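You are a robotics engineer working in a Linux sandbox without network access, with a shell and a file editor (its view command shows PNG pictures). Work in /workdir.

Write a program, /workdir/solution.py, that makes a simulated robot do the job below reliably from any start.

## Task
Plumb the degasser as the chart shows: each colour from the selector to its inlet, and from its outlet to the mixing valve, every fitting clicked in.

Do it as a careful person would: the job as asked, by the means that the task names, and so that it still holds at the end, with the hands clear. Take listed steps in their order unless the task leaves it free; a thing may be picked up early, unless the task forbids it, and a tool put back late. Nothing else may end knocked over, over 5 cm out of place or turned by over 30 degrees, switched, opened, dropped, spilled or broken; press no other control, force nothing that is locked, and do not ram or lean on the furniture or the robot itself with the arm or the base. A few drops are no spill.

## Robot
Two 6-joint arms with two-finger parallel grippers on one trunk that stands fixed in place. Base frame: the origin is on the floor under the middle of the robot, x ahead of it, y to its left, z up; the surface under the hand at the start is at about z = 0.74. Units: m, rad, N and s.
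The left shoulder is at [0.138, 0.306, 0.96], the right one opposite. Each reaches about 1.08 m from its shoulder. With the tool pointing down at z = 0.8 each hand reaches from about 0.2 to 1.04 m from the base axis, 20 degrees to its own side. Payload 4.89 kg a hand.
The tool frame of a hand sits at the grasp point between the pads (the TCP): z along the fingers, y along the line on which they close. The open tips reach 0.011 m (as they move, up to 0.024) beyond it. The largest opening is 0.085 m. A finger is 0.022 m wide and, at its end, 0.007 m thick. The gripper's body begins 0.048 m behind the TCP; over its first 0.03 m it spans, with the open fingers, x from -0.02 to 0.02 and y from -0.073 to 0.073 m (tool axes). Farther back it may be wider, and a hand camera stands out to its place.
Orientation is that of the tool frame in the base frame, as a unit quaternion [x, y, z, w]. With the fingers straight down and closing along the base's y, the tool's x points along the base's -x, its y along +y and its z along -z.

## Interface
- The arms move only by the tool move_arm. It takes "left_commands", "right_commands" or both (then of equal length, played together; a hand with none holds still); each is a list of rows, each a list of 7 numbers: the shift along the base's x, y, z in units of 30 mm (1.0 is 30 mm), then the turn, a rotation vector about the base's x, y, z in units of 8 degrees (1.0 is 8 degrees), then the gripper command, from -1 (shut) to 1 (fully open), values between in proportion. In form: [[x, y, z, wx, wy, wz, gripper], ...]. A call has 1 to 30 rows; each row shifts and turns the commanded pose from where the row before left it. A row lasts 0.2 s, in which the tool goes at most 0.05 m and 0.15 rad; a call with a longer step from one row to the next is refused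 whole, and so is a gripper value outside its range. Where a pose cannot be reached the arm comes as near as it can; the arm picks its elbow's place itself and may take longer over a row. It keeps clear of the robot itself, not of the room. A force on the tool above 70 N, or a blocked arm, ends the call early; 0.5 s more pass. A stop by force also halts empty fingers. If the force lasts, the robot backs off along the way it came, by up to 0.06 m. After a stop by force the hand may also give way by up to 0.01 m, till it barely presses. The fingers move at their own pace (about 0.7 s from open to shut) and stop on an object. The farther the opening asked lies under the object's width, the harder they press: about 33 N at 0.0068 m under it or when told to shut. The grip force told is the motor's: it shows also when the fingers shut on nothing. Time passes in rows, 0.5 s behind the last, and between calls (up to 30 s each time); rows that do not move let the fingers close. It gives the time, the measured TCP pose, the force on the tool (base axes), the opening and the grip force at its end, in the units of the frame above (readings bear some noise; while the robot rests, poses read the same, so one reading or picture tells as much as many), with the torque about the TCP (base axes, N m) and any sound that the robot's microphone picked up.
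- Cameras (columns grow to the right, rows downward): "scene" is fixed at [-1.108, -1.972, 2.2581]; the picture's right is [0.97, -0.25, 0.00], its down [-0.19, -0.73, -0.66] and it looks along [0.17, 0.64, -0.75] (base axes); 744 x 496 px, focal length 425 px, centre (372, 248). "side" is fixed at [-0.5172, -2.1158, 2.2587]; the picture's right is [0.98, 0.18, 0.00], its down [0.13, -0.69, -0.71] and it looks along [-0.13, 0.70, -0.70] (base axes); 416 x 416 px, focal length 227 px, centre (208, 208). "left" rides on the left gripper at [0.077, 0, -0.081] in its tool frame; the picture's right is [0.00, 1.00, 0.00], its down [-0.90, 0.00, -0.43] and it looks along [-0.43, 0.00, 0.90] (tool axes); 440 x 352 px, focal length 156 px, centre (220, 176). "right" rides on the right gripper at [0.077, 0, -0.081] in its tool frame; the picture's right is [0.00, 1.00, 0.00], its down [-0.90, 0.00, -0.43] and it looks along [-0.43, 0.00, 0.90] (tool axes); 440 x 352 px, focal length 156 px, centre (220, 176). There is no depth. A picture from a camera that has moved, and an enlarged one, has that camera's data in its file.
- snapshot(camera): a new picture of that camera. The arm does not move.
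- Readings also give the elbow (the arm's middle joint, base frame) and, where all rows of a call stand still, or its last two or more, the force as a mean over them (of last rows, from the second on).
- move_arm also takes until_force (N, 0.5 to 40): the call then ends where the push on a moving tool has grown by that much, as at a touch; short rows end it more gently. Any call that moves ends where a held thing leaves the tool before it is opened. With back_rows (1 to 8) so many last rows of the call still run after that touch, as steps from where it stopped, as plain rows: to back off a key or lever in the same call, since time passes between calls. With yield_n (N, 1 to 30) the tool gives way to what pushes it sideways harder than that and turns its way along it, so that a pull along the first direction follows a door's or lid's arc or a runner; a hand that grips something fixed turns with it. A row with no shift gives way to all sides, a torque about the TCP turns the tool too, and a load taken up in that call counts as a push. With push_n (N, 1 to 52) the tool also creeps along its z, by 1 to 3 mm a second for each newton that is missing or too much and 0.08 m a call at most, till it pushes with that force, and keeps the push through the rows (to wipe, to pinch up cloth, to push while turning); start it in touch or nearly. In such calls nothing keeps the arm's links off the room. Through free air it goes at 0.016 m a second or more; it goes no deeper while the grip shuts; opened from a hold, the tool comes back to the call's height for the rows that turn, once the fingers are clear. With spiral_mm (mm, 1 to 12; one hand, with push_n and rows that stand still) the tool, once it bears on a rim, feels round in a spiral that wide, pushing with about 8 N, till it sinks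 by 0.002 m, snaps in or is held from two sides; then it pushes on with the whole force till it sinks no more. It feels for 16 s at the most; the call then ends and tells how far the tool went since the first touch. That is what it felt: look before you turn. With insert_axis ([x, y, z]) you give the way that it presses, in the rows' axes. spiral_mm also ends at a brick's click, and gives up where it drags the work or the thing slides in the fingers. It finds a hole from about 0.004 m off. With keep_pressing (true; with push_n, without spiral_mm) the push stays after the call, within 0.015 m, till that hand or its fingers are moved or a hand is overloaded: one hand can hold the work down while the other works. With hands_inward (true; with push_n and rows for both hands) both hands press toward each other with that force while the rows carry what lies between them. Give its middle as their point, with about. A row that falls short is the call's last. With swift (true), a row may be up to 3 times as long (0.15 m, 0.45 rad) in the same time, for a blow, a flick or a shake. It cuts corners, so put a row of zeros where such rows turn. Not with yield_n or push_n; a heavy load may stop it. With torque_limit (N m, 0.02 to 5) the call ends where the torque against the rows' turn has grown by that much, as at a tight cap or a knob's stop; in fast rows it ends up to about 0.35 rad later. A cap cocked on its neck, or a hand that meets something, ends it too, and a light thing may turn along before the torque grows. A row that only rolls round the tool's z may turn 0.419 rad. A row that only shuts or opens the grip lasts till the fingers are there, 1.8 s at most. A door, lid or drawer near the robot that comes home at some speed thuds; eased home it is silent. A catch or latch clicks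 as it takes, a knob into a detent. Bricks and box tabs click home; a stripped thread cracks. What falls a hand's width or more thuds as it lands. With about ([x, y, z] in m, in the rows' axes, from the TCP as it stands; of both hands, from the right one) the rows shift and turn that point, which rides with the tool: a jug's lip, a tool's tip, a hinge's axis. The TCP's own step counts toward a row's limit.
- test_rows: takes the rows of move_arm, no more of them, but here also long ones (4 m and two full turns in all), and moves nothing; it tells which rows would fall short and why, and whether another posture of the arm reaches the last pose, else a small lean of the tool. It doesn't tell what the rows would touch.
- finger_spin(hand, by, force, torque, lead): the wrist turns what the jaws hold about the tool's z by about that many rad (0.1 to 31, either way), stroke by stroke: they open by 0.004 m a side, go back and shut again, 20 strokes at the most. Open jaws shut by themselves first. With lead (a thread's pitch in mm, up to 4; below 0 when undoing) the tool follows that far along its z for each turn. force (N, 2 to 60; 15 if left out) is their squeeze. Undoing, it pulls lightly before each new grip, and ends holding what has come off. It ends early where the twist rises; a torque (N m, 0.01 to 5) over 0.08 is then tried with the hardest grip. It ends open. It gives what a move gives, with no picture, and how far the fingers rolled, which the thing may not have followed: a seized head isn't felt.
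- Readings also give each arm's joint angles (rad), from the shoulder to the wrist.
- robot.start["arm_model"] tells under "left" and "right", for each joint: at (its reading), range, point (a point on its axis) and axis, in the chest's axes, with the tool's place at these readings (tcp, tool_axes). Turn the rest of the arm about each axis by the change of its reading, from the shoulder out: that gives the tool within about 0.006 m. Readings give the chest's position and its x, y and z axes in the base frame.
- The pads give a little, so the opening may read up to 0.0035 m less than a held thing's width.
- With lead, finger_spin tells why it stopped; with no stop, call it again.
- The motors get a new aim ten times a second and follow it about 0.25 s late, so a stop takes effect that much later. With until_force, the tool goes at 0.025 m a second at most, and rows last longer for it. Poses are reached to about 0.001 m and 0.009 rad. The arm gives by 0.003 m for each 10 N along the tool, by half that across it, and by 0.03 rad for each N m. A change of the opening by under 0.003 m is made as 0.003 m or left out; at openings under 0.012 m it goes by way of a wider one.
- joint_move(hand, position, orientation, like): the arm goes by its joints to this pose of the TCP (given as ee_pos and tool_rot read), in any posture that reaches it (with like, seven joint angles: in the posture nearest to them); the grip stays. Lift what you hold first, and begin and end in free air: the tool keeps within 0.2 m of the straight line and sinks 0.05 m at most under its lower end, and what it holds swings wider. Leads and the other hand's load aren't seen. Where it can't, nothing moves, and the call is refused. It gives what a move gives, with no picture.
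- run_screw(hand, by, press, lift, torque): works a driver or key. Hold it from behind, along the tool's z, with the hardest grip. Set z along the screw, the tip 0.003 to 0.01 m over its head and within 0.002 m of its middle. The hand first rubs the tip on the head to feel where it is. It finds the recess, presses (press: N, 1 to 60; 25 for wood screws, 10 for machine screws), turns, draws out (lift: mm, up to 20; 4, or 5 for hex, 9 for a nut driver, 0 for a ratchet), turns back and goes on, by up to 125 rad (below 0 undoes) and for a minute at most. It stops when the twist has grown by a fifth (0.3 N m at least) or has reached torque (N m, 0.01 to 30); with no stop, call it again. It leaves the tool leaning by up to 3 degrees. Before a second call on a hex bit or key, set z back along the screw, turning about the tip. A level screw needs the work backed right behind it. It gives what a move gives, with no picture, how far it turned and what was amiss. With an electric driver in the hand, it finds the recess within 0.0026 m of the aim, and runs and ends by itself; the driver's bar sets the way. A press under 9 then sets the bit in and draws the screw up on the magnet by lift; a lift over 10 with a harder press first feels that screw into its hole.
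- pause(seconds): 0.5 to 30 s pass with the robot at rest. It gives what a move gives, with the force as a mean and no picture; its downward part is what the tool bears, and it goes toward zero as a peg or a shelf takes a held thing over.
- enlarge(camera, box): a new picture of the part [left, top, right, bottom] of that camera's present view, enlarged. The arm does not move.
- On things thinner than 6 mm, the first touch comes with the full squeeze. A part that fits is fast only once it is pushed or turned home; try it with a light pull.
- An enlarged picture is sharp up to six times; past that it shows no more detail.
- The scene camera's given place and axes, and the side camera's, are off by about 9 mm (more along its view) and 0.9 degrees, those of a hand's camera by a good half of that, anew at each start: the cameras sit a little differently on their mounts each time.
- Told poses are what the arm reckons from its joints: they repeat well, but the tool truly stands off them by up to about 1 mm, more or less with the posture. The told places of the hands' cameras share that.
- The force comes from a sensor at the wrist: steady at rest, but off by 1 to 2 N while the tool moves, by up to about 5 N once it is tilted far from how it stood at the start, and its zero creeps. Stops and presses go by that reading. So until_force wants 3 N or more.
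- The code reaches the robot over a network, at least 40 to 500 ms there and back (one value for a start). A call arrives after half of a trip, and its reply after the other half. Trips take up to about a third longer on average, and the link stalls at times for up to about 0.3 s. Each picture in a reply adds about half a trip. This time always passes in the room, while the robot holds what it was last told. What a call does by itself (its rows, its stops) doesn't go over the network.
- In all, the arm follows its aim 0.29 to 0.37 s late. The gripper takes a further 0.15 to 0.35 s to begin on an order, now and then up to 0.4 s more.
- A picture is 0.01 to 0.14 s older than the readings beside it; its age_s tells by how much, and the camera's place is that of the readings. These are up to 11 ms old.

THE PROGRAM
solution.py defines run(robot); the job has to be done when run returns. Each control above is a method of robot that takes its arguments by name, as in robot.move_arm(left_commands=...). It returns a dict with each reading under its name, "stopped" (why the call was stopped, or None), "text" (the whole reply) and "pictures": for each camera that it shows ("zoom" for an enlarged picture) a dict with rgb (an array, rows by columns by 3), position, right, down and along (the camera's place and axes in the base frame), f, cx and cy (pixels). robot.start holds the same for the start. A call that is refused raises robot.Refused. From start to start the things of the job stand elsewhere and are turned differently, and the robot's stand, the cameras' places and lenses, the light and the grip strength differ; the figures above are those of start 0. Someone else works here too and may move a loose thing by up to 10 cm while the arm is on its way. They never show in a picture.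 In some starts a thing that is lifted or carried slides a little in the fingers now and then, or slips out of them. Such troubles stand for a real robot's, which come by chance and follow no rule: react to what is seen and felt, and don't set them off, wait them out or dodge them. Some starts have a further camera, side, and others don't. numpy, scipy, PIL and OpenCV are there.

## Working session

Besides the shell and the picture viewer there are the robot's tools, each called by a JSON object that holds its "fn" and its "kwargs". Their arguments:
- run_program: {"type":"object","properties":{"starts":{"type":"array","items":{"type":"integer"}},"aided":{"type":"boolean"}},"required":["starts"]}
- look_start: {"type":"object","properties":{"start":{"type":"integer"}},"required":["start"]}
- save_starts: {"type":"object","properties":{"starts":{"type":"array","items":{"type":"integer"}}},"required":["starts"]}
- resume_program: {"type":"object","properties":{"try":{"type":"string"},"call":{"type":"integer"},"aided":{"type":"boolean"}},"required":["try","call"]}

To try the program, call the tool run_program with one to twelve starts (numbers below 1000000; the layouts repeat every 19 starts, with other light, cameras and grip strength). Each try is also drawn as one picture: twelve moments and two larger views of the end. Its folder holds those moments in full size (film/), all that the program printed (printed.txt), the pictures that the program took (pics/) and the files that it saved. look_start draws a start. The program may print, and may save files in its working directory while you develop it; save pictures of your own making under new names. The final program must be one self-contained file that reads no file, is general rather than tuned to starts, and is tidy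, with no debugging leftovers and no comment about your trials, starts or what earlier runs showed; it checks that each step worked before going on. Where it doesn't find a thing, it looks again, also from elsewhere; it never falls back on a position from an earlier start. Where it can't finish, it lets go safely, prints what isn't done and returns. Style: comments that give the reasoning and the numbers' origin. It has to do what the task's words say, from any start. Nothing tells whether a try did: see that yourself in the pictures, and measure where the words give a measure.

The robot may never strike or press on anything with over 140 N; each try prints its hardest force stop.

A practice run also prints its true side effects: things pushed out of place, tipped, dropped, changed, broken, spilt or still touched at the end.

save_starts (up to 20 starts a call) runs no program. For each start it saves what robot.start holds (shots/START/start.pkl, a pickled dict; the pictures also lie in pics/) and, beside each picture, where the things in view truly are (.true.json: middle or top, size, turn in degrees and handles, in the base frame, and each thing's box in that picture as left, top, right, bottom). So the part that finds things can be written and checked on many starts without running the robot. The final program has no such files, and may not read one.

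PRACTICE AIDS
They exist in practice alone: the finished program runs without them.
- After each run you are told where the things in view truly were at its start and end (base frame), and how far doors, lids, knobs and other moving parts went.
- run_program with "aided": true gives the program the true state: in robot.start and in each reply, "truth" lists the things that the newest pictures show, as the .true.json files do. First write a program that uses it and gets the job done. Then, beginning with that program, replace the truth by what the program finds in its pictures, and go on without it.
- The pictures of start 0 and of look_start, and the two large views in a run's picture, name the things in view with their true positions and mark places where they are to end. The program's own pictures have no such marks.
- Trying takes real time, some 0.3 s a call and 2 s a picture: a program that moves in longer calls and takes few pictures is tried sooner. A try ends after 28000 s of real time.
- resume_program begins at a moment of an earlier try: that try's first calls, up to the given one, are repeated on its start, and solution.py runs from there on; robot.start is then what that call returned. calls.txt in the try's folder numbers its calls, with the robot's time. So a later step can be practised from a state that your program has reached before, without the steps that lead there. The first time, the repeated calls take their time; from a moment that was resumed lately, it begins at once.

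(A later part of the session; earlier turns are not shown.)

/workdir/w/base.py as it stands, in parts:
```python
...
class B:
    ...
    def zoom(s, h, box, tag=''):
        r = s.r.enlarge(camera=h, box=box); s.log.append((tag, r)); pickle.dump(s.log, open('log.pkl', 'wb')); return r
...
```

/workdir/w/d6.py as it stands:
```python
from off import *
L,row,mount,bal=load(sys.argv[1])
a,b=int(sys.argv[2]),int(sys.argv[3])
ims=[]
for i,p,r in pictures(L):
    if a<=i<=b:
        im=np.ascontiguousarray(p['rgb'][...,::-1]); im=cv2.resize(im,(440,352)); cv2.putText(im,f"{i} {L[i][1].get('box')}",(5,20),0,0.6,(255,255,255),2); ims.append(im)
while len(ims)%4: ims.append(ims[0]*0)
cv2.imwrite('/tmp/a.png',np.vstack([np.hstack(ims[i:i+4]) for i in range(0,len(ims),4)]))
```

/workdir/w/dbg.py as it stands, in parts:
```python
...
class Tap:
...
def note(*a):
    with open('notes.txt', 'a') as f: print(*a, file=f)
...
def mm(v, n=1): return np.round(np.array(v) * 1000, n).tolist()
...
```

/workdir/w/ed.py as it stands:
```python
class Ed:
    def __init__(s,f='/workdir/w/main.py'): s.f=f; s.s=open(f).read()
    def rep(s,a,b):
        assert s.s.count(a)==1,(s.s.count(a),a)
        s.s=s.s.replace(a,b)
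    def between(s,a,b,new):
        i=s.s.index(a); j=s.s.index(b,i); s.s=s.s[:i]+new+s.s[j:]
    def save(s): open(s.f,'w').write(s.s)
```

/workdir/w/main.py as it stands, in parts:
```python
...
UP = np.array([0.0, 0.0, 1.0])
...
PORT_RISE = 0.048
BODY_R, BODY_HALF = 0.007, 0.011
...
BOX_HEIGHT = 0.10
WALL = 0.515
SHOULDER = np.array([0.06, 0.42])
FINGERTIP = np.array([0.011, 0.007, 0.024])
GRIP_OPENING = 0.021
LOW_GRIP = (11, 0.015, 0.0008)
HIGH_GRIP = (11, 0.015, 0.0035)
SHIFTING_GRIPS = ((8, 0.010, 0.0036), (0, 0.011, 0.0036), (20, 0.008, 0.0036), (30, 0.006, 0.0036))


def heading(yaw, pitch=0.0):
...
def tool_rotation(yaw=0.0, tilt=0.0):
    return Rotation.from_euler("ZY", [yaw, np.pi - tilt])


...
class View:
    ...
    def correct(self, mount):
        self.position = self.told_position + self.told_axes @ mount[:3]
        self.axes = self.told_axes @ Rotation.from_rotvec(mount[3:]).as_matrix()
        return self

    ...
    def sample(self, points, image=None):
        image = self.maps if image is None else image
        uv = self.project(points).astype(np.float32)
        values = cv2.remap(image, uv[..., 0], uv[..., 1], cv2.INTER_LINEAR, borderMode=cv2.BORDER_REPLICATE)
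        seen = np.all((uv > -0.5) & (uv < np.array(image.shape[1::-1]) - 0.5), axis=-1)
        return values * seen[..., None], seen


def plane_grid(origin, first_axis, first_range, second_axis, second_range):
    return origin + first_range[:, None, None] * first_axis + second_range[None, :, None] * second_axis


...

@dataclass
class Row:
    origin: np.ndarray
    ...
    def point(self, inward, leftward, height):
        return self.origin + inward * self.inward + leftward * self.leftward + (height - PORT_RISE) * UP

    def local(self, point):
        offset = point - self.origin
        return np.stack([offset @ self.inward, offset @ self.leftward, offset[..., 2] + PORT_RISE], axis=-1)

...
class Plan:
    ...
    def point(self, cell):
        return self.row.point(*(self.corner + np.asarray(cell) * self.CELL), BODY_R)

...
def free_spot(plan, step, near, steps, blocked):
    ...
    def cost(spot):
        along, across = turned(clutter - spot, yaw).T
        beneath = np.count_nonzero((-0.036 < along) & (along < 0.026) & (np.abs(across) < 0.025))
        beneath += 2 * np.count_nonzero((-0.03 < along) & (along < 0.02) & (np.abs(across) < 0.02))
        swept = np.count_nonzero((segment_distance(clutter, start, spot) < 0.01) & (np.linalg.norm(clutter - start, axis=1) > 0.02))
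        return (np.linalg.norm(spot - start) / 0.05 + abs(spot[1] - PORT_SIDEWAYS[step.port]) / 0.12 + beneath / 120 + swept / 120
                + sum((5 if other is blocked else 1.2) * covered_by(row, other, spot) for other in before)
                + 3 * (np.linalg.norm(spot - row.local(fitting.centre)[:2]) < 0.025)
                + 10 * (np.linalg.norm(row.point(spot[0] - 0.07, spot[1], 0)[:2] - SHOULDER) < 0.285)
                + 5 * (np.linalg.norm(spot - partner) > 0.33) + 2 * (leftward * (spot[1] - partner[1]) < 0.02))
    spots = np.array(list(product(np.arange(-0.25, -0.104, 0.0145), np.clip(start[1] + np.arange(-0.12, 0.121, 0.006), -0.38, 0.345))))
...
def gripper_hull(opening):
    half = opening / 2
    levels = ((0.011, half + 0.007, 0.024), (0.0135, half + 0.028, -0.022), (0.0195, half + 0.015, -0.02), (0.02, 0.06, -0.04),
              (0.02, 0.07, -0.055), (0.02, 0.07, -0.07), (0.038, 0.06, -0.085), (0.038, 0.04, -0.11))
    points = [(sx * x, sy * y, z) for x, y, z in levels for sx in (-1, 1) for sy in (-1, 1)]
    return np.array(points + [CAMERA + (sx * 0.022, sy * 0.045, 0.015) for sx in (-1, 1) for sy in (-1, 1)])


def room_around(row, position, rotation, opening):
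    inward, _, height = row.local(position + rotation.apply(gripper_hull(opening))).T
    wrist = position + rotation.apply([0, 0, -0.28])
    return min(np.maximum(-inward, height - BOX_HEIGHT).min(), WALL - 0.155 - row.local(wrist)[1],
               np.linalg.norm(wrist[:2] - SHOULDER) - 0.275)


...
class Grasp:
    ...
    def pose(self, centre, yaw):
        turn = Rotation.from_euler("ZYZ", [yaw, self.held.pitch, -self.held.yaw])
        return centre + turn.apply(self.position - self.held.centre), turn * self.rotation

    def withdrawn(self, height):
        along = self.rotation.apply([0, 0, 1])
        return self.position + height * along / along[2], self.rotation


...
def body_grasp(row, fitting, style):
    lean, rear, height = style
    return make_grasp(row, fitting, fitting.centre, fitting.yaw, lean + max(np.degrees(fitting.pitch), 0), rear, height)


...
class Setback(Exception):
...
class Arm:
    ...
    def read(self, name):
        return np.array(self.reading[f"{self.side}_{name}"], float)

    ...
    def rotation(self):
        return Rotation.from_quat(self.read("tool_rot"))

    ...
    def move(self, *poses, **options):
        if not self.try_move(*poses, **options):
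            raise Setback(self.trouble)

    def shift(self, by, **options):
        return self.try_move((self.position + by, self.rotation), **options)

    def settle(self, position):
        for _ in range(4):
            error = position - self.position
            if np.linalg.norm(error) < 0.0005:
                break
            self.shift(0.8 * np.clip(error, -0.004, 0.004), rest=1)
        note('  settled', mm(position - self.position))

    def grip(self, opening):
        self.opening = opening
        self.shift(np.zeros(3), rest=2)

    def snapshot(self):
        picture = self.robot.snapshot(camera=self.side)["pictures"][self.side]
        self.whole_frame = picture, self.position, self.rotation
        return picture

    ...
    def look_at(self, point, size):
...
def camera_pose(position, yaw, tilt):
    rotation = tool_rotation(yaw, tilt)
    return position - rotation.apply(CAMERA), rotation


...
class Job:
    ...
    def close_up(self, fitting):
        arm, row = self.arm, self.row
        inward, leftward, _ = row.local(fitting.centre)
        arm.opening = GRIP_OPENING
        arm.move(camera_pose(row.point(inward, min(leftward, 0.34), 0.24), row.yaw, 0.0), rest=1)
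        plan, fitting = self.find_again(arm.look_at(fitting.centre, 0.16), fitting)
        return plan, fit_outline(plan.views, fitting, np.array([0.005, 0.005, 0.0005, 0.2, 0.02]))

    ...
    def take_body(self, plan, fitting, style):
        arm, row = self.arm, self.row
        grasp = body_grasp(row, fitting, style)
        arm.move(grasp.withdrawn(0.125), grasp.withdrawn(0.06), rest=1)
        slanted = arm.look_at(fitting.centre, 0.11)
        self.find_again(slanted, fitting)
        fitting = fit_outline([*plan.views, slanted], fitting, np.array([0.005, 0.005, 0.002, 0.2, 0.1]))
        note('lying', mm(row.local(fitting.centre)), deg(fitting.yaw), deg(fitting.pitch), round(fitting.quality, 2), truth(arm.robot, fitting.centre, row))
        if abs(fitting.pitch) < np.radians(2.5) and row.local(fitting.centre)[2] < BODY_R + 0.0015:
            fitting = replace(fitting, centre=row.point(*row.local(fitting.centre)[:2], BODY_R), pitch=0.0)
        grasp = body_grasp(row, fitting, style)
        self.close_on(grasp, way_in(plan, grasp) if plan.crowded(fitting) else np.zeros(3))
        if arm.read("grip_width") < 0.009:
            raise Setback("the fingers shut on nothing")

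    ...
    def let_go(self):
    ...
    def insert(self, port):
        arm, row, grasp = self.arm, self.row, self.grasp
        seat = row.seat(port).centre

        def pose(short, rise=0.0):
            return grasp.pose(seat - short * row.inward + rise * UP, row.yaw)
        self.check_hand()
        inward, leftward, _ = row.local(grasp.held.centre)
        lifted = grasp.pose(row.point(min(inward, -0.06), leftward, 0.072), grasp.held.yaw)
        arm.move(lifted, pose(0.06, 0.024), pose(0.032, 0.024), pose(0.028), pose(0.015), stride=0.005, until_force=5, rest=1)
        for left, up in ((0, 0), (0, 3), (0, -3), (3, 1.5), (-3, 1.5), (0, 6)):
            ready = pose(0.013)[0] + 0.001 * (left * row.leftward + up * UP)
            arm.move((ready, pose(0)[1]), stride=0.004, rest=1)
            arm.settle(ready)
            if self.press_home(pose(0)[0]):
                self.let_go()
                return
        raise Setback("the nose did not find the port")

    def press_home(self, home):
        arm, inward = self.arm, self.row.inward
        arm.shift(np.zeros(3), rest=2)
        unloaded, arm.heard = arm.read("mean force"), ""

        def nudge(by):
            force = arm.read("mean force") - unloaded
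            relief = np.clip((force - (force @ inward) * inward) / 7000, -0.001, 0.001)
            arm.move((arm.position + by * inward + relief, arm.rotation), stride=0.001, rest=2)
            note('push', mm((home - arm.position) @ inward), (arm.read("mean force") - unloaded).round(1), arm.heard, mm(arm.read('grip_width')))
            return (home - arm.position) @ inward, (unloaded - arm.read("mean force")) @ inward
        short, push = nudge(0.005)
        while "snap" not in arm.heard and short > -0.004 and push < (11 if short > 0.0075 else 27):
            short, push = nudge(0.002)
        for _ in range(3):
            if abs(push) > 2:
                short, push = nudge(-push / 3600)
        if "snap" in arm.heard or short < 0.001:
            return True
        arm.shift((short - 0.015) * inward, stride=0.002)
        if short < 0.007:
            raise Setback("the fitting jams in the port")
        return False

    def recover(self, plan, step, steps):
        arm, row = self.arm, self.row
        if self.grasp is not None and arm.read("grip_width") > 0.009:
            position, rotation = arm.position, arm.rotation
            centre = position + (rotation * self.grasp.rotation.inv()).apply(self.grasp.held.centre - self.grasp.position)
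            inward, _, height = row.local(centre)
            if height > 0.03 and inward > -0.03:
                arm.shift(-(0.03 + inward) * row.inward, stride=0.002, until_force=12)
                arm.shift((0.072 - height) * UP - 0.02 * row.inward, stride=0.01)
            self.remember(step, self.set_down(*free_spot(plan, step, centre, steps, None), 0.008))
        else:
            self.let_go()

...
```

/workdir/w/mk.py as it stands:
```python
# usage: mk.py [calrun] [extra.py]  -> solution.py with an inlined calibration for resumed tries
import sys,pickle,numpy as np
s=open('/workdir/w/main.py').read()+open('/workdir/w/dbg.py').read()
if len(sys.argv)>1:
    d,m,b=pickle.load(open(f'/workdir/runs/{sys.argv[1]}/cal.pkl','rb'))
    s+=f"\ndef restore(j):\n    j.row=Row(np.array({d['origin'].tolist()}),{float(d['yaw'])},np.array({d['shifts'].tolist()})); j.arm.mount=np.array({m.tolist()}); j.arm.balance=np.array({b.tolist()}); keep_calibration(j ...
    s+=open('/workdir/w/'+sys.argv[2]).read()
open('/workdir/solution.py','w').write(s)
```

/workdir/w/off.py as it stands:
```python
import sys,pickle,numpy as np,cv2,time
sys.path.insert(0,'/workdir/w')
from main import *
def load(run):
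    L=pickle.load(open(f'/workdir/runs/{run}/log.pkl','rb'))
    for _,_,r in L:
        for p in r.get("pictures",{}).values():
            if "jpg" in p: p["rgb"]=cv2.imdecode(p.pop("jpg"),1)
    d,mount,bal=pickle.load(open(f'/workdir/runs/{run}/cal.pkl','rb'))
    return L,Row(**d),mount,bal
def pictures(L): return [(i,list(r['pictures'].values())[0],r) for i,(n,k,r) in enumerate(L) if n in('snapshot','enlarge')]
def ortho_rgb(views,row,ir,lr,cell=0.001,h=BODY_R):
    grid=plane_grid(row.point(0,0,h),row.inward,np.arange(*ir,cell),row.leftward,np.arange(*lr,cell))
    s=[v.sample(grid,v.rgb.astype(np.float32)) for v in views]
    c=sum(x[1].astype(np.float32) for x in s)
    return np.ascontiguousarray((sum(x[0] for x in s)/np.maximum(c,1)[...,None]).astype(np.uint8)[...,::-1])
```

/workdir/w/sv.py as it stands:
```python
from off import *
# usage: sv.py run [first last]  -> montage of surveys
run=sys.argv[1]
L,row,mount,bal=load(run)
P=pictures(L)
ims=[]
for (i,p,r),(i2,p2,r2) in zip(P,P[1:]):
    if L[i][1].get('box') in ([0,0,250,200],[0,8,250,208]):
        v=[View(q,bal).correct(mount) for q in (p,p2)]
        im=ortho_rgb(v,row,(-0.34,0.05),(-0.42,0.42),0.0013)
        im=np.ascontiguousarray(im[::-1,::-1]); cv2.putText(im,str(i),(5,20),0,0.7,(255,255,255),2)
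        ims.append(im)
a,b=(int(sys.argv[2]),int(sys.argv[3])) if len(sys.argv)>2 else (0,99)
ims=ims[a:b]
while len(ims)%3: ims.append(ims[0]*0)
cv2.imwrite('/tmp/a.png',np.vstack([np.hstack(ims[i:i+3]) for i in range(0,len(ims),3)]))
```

```bash
cd /workdir/w && cp main.py main_v3.py && python3 - <<'E'
from ed import Ed
e=Ed()
e.rep('''HIGH_GRIP = (11, 0.015, 0.0035)
''','''HIGH_GRIP = (11, 0.015, 0.0035)
PORT_GRIP = (11, 0.015, 0.0008 + PORT_RISE - BODY_R)
LATCH_TRAVEL = 0.0045
''')
e.rep('''SHOULDER = np.array([0.06, 0.42])
''','''SHOULDER = np.array([0.06, 0.42, 0.96])
''')
e.rep('''                + 10 * (np.linalg.norm(row.point(spot[0] - 0.07, spot[1], 0)[:2] - SHOULDER) < 0.285)
''','''                + 10 * (spare_reach(row.point(*spot, 0.03), tool_rotation(row.yaw + yaw, np.radians(11))) < 0.03)
''')
e.between('def room_around','@dataclass\nclass Grasp','''def spare_reach(position, rotation):
    wrist = position + rotation.apply([0, 0, -0.28]) - SHOULDER
    radius = np.linalg.norm(wrist[:2])
    return min(radius - 0.275, 0.805 - np.hypot(radius - 0.11, wrist[2] - 0.038))


def within_reach(position, rotation):
    outward = (position - SHOULDER) * [1, 1, 0]
    outward *= np.sign(np.linalg.norm(outward) - 0.55) / np.linalg.norm(outward)
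    return position + 1.1 * min(spare_reach(position, rotation), 0) * outward, rotation


def room_around(row, position, rotation, opening):
    inward, _, height = row.local(position + rotation.apply(gripper_hull(opening))).T
    wrist = position + rotation.apply([0, 0, -0.28])
    return min(np.maximum(-inward, height - BOX_HEIGHT).min(), WALL - 0.155 - row.local(wrist)[1], spare_reach(position, rotation))


''')
e.rep('''        arm.move(camera_pose(row.point(inward, min(leftward, 0.34), 0.24), row.yaw, 0.0), rest=1)
''','''        arm.move(within_reach(*camera_pose(row.point(inward, min(leftward, 0.34), 0.24), row.yaw, 0.0)), rest=1)
''')
e.rep('''        arm.move(grasp.withdrawn(0.125), grasp.withdrawn(0.06), rest=1)
        slanted''','''        arm.move(within_reach(*grasp.withdrawn(0.125)), grasp.withdrawn(0.06), rest=1)
        slanted''')
e.rep('''        arm.move(grasp.withdrawn(0.125), grasp.withdrawn(0.06), rest=1)
        self.close_on''','''        arm.move(within_reach(*grasp.withdrawn(0.125)), grasp.withdrawn(0.06), rest=1)
        self.close_on''')
e.between('''            if self.press_home(pose(0)[0]):''','    def press_home','''            short = self.press_home(pose(0)[0])
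            if "snap" in arm.heard:
                return self.let_go()
            if short < 0.007:
                return self.press_again(port)
            arm.shift((short - 0.015) * row.inward, stride=0.002)
        raise Setback("the nose did not find the port")

    def port_grasp(self, port):
        seat = self.row.seat(port)
        return body_grasp(self.row, replace(seat, centre=seat.centre - LATCH_TRAVEL * self.row.inward), PORT_GRIP)

    def press_again(self, port):
        arm, grasp = self.arm, self.port_grasp(port)
        for _ in range(3):
            note('NOTE regrip', port)
            self.grasp = None
            arm.grip(GRIP_OPENING)
            arm.move((grasp.position, grasp.rotation), stride=0.005, until_force=5, rest=1)
            arm.settle(grasp.position)
            arm.grip(0)
            if arm.read("grip_width") < 0.009:
                raise Setback("the fitting has come out of the port")
            self.grasp = grasp
            self.press_home(grasp.position + LATCH_TRAVEL * self.row.inward)
            if "snap" in arm.heard or self.withstands_pull():
                return self.let_go()
        raise Setback("the fitting jams in the port")

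    def withstands_pull(self):
        arm, inward = self.arm, self.row.inward
        relaxed, start = arm.read("mean force"), arm.position
        for _ in range(5):
            arm.shift(-0.0006 * inward, rest=2)
            note('pull', mm((arm.position - start) @ inward), (arm.read("mean force") - relaxed).round(1), arm.heard)
            if (arm.read("mean force") - relaxed) @ inward > 3:
                arm.shift(0.0008 * inward, rest=2)
                return True
        return False

''')
e.between('''        if "snap" in arm.heard or short < 0.001:''','    def recover','''        return short

''')
e.save()
E
cat > e5.py <<'E'
def run(robot):
    robot=Tap(robot); j=Job(robot); restore(j)
    arm,row=j.arm,j.row
    try:
        arm.opening=GRIP_OPENING; arm.snapshot()
        def views():
            for side in (0.226,0.057,-0.057):
                arm.move(within_reach(*camera_pose(row.point(-0.05, side, 0.24), row.yaw, 0.0)), rest=1)
                arm.look_at(row.point(-0.015,side,PORT_RISE),0.13)
        views()
        for port in (1,6):
            g=j.port_grasp(port)
            arm.move(g.withdrawn(0.10),g.withdrawn(0.03),rest=1)
            try: j.press_again(port)
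            except Setback as s: note('SETBACK',s); j.let_go()
        views()
    finally: robot.save()
E
python3 mk.py 018_start3 e5.py; head -c 600 ../runs/018_start3/calls.txt; sed -n 112,120p ../runs/018_start3/calls.txt | cut -c1-150
```

```text
1 4.0 s move_arm
2 6.6 s move_arm
3 6.9 s snapshot
4 9.1 s move_arm
5 9.4 s enlarge
6 11.7 s move_arm
7 12.0 s enlarge
8 14.2 s move_arm
9 14.4 s enlarge
10 16.8 s move_arm
11 17.1 s enlarge
12 19.6 s move_arm
13 19.9 s enlarge
14 22.2 s move_arm
15 22.4 s enlarge
16 25.0 s move_arm
17 25.3 s enlarge
18 25.7 s enlarge
19 35.9 s move_arm
20 36.2 s enlarge
21 38.9 s move_arm
22 39.2 s enlarge
23 43.0 s move_arm
24 44.3 s move_arm
25 45.7 s move_arm
26 47.6 s move_arm
27 49.5 s move_arm
28 49.8 s enlarge
29 56.9 s move_arm
30 59.2 s move_arm
31 60.5 s move_arm
32 61.9 s move_arm
33 63.2 s move_ar112 212.5 s move_arm
113 214.2 s move_arm
114 215.6 s move_arm
115 218.1 s move_arm
116 218.4 s enlarge
117 218.8 s enlarge
118 222.2 s move_arm
119 222.5 s enlarge
120 225.1 s move_arm
```

{"fn": "resume_program", "kwargs": {"try": "018_start3", "call": 115, "aided": true}}

```text
start 3: the program ran to its end; ended at 308 s after 52 calls; force stops 0; side effects: none; picture: runs/019_start3/film.png
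truly, at the start (base frame, m): red tube middle [0.418, 0.241, 0.743]; red fitting middle [0.543, 0.249, 0.747], turned 81.0 degrees; red fitting middle [0.535, 0.196, 0.747], turned 81.0 degrees; yellow tube middle [0.387, 0.096, 0.744]; yellow fitting middle [0.495, 0.152, 0.747], turned 99.0 degrees; yellow fitting middle [0.516, 0.099, 0.747], turned 105.0 degrees; blue tube middle [0.416, 0.322, 0.743]; blue fitting middle [0.535, 0.362, 0.747], turned 96.0 degrees; blue fitting middle [0.541, 0.308, 0.747], turned 96.0 degrees; red tube middle [0.416, -0.165, 0.743]; red fitting middle [0.543, -0.168, 0.747], turned 75.0 degrees; red fitting middle [0.528, -0.22, 0.747], turned 75.0 degrees; yellow tube middle [0.419, 0.063, 0.743]; yellow fitting middle [0.542, 0.038, 0.747], turned 65.0 degrees; yellow fitting middle [0.519, -0.011, 0.747], turned 68.0 degrees; blue tube middle [0.378, -0.089, 0.743]
truly, at the end (base frame, m): red tube middle [0.418, 0.242, 0.743]; red fitting middle [0.543, 0.249, 0.747], turned 81.0 degrees; red fitting middle [0.535, 0.196, 0.747], turned 80.0 degrees; yellow tube middle [0.502, 0.191, 0.763]; yellow fitting middle [0.612, 0.296, 0.787], turned 90.0 degrees; yellow fitting middle [0.612, 0.089, 0.788], turned 90.0 degrees; blue tube middle [0.416, 0.322, 0.743]; blue fitting middle [0.535, 0.362, 0.747], turned 96.0 degrees; blue fitting middle [0.541, 0.308, 0.747], turned 96.0 degrees; red tube middle [0.416, -0.165, 0.743]; red fitting middle [0.543, -0.168, 0.747], turned 75.0 degrees; red fitting middle [0.528, -0.22, 0.747], turned 75.0 degrees; yellow tube middle [0.465, 0.063, 0.753]; yellow fitting middle [0.612, 0.051, 0.788], turned 90.0 degrees; yellow fitting middle [0.525, -0.016, 0.747], turned 83.0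 degrees; blue tube middle [0.378, -0.089, 0.743]
```

```bash
cd /workdir/w && cat ../runs/019_start3/notes.txt; python3 d6.py 019_start3 2 100
```

```text
NOTE regrip 1
  settled [0.3, 0.5, 0.3]
push 3.9 [-13.4  -0.8   2.6]  13.9
push 1.0 [-10.6  -0.7   1.4]  13.9
push -0.6 [-10.2  -0.8  -0. ] snap 13.9
push -0.6 [-5.6 -1.1  0. ] snap 13.9
push -0.5 [-0.2 -1.4  0. ] snap 13.9
NOTE regrip 6
  settled [0.1, 0.4, 0.2]
push 4.4 [-13.3   0.3   2.4]  13.9
push 4.3 [-18.8   1.1   3.2]  13.9
push 3.8 [-22.7   1.2   2.5]  13.9
push 2.1 [-24.    1.7   2.7]  13.9
push 0.1 [-25.2  -0.6   0.6]  13.9
push -1.1 [-25.9  -0.8   0.4]  13.9
push -3.1 [-27.   -0.7   0.8]  13.9
push -2.8 [-6.4 -0.9 -2.8]  13.9
push -2.7 [-3.1 -1.1 -3.2]  13.9
push -2.6 [-0.7 -1.3 -0.5]  13.9
pull 0.0 [ 2.7 -0.2  0. ] 
pull 0.0 [ 2.7 -0.2  0. ] 
pull -0.1 [ 5.3 -0.4 -0. ] 
real 60 cpu 1
```

View /tmp/a.png

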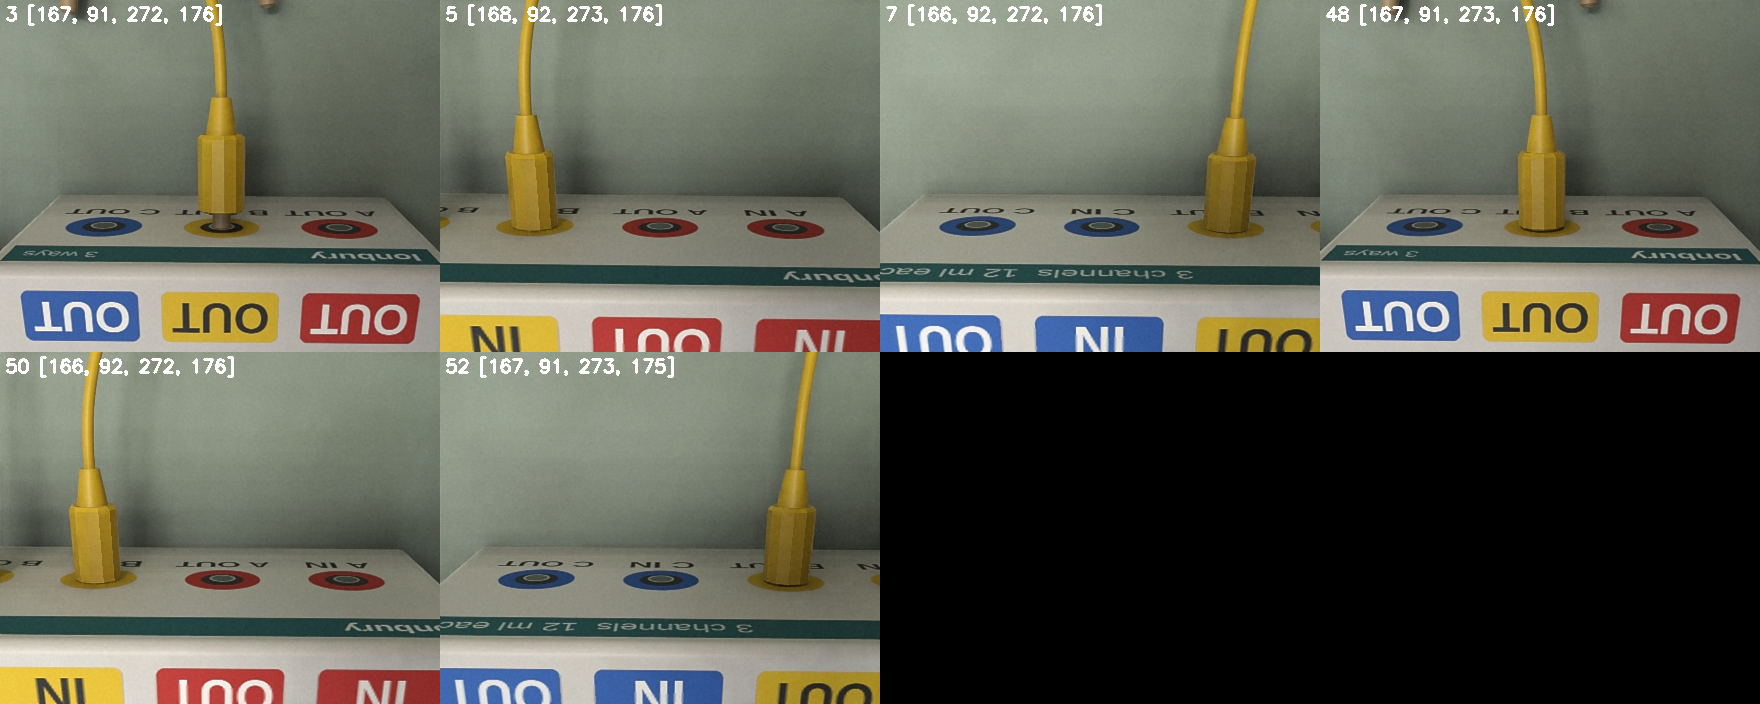

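```bash
cd /workdir && grep -c "NO STEPS" runs/01[2-8]*/notes.txt | grep -v ":0"; grep -h "SETBACK\|HEARD\|STOPPED\|^fill" runs/01[4-8]*/notes.txt | sed 's/[0-9]\+$//' | cut -c1-80 | sort | uniq -c | sort -rn; for r in runs/018_*; do echo $r $(grep -c "^==" $r/notes.txt) $(tail -1 $r/calls.txt) $(tail -1 $r/notes.txt); done; cd w; python3 sv.py 018_start6 15 30
```

```text
     37 SETBACK the fingers shut on nothing
      6 SETBACK out of reach
      4 SETBACK something lies under a finger
      1 SETBACK the fitting jams in the port
      1 SETBACK the fitting did not click
      1 SETBACK the fingers hold something else
      1 SETBACK stopped in row 16 (left hand): the held thing left the tool; the command
      1 HEARD thud 
runs/018_start13 18 498 860.2 s enlarge real 899 cpu 39
runs/018_start14 18 515 1013.6 s enlarge real 1003 cpu 38
runs/018_start15 20 515 1056.8 s enlarge real 1034 cpu 41
runs/018_start16 15 449 848.3 s enlarge real 852 cpu 33
runs/018_start17 23 560 1152.2 s enlarge real 1106 cpu 47
runs/018_start18 20 549 1103.8 s enlarge real 1086 cpu 42
runs/018_start20 24 581 1040.2 s enlarge real 1105 cpu 46
runs/018_start3 17 494 951.2 s enlarge real 957 cpu 36
runs/018_start4 17 475 787.9 s enlarge real 853 cpu 39
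runs/018_start6 22 544 887.0 s enlarge real 1055 cpu 46
runs/018_start7 15 429 723.7 s enlarge real 770 cpu 33
runs/018_start8 31 654 1072.2 s enlarge real 1171 cpu 52
```

View /tmp/a.png

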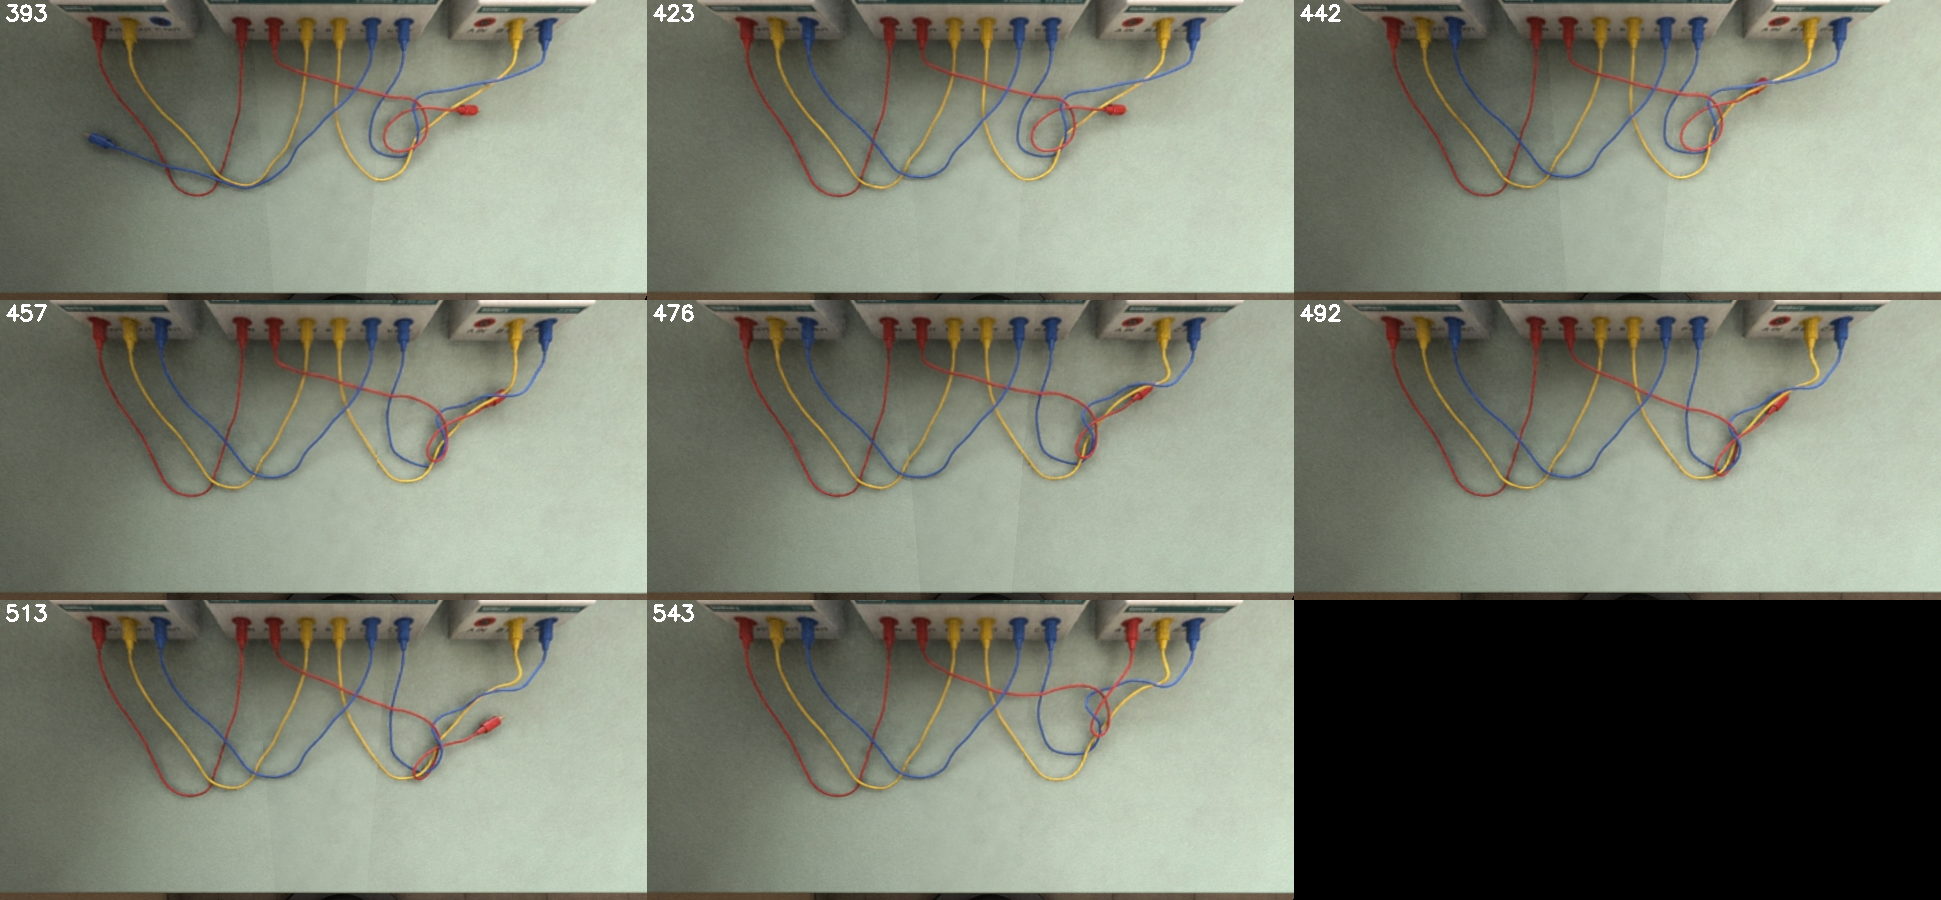

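```bash
cd /workdir/w; python3 sv.py 018_start6 8 14; cp /tmp/a.png /tmp/b.png; python3 sv.py 018_start15 9 18; python3 -c "
import cv2,numpy as np
cv2.imwrite('/tmp/a.png',np.vstack([cv2.imread('/tmp/b.png'),cv2.imread('/tmp/a.png')]))"
```

```text
(no output)
```

View /tmp/a.png

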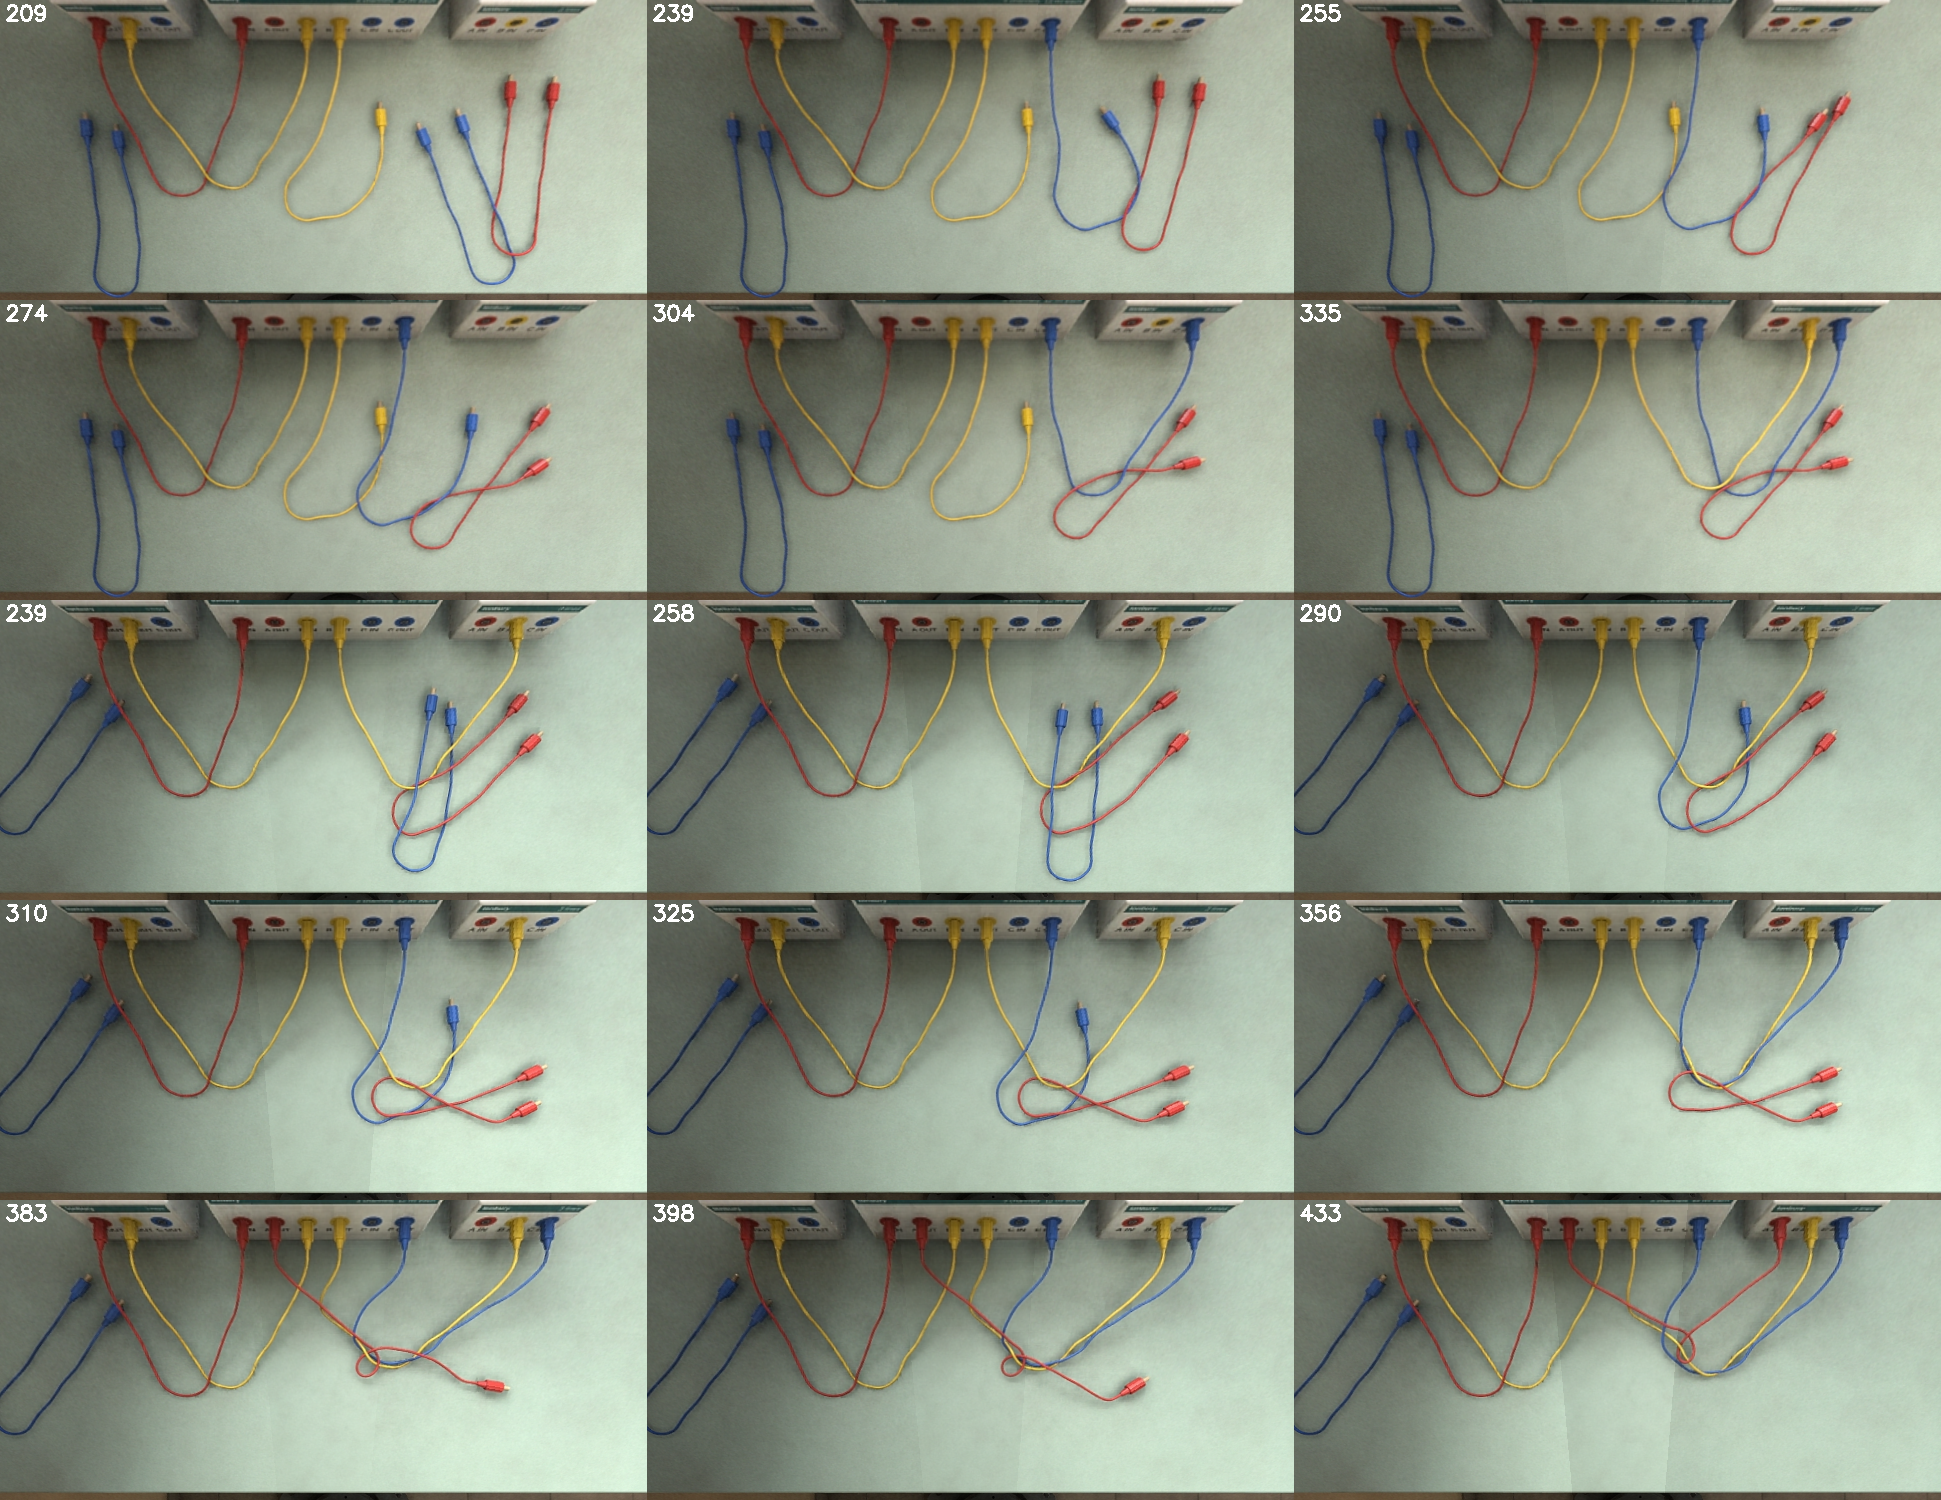

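```bash
cd /workdir/w; cat > lab.py <<'E'
from off import *
import glob,re
runs={}
for d in sorted(glob.glob('/workdir/runs/01[248]_start*')):
    runs[int(d.split('start')[1])%19]=d.split('/')[-1]
print(len(runs))
ims=[]
for s in sorted(runs):
    L,row,mount,bal=load(runs[s])
    P=pictures(L)
    views=[View(p,bal).correct(mount) for i,p,r in P[1:7]]
    parts=[]
    for v,(a,b) in zip((views[0],views[3],views[5]),((0.29,0.16),(0.125,-0.125),(-0.16,-0.29))):
        grid=plane_grid(row.origin,UP,np.arange(0.016,-0.028,-0.0006),row.leftward,np.arange(a,b,-0.0006))
        parts.append(v.sample(grid,v.rgb.astype(np.float32))[0])
    im=np.hstack(parts); im=np.ascontiguousarray((im*200/np.percentile(im,90)).clip(0,255).astype(np.uint8)[...,::-1]); cv2.putText(im,str(s),(2,15),0,0.5,(0,0,0),2)
    ims.append(im)
while len(ims)%2: ims.append(ims[0]*0)
cv2.imwrite('/tmp/a.png',np.vstack([np.hstack(ims[i:i+2]) for i in range(0,len(ims),2)]))
E
python3 lab.py; ls ../runs/001*/pics ../runs/002*/pics ../runs/003*/pics | head -70 | tr '\n' ' '
```

```text
19
../runs/002_start1/pics: 000_left.json 000_left.png 000_right.json 000_right.png 000_scene.json 000_scene.png 000_side.json 000_side.png  ../runs/003_start0/pics: 000_left.json 000_left.png 000_right.json 000_right.png 000_scene.json 000_scene.png 000_side.json 000_side.png 002_right.json 002_right.png 003_zoom.json 003_zoom.png 005_zoom.json 005_zoom.png 006_zoom.json 006_zoom.png 009_zoom.json 009_zoom.png 011_zoom.json 011_zoom.png ls: cannot access '../runs/001*/pics': No such file or directory
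```

View /tmp/a.png

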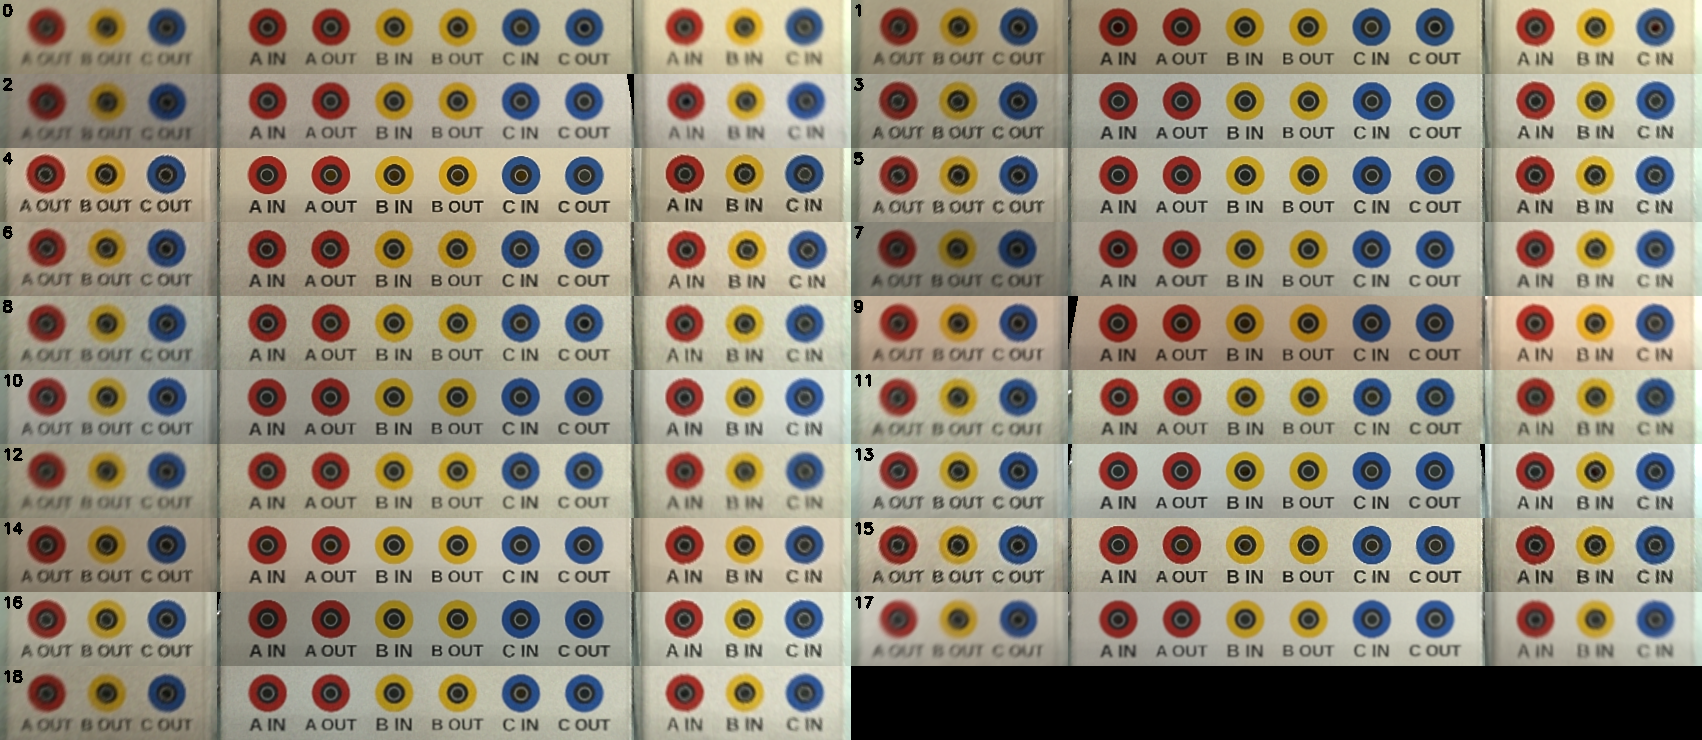

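```bash
cd /workdir; python3 -c "
import cv2,numpy as np,glob
f=sorted(glob.glob('runs/003_start0/pics/*zoom.png'))
ims=[cv2.resize(cv2.imread(x),(600,480)) for x in f]
while len(ims)%3: ims.append(ims[0]*0)
cv2.imwrite('/tmp/a.png',np.vstack([np.hstack(ims[i:i+3]) for i in range(0,len(ims),3)]))"
```

```text
(no output)
```

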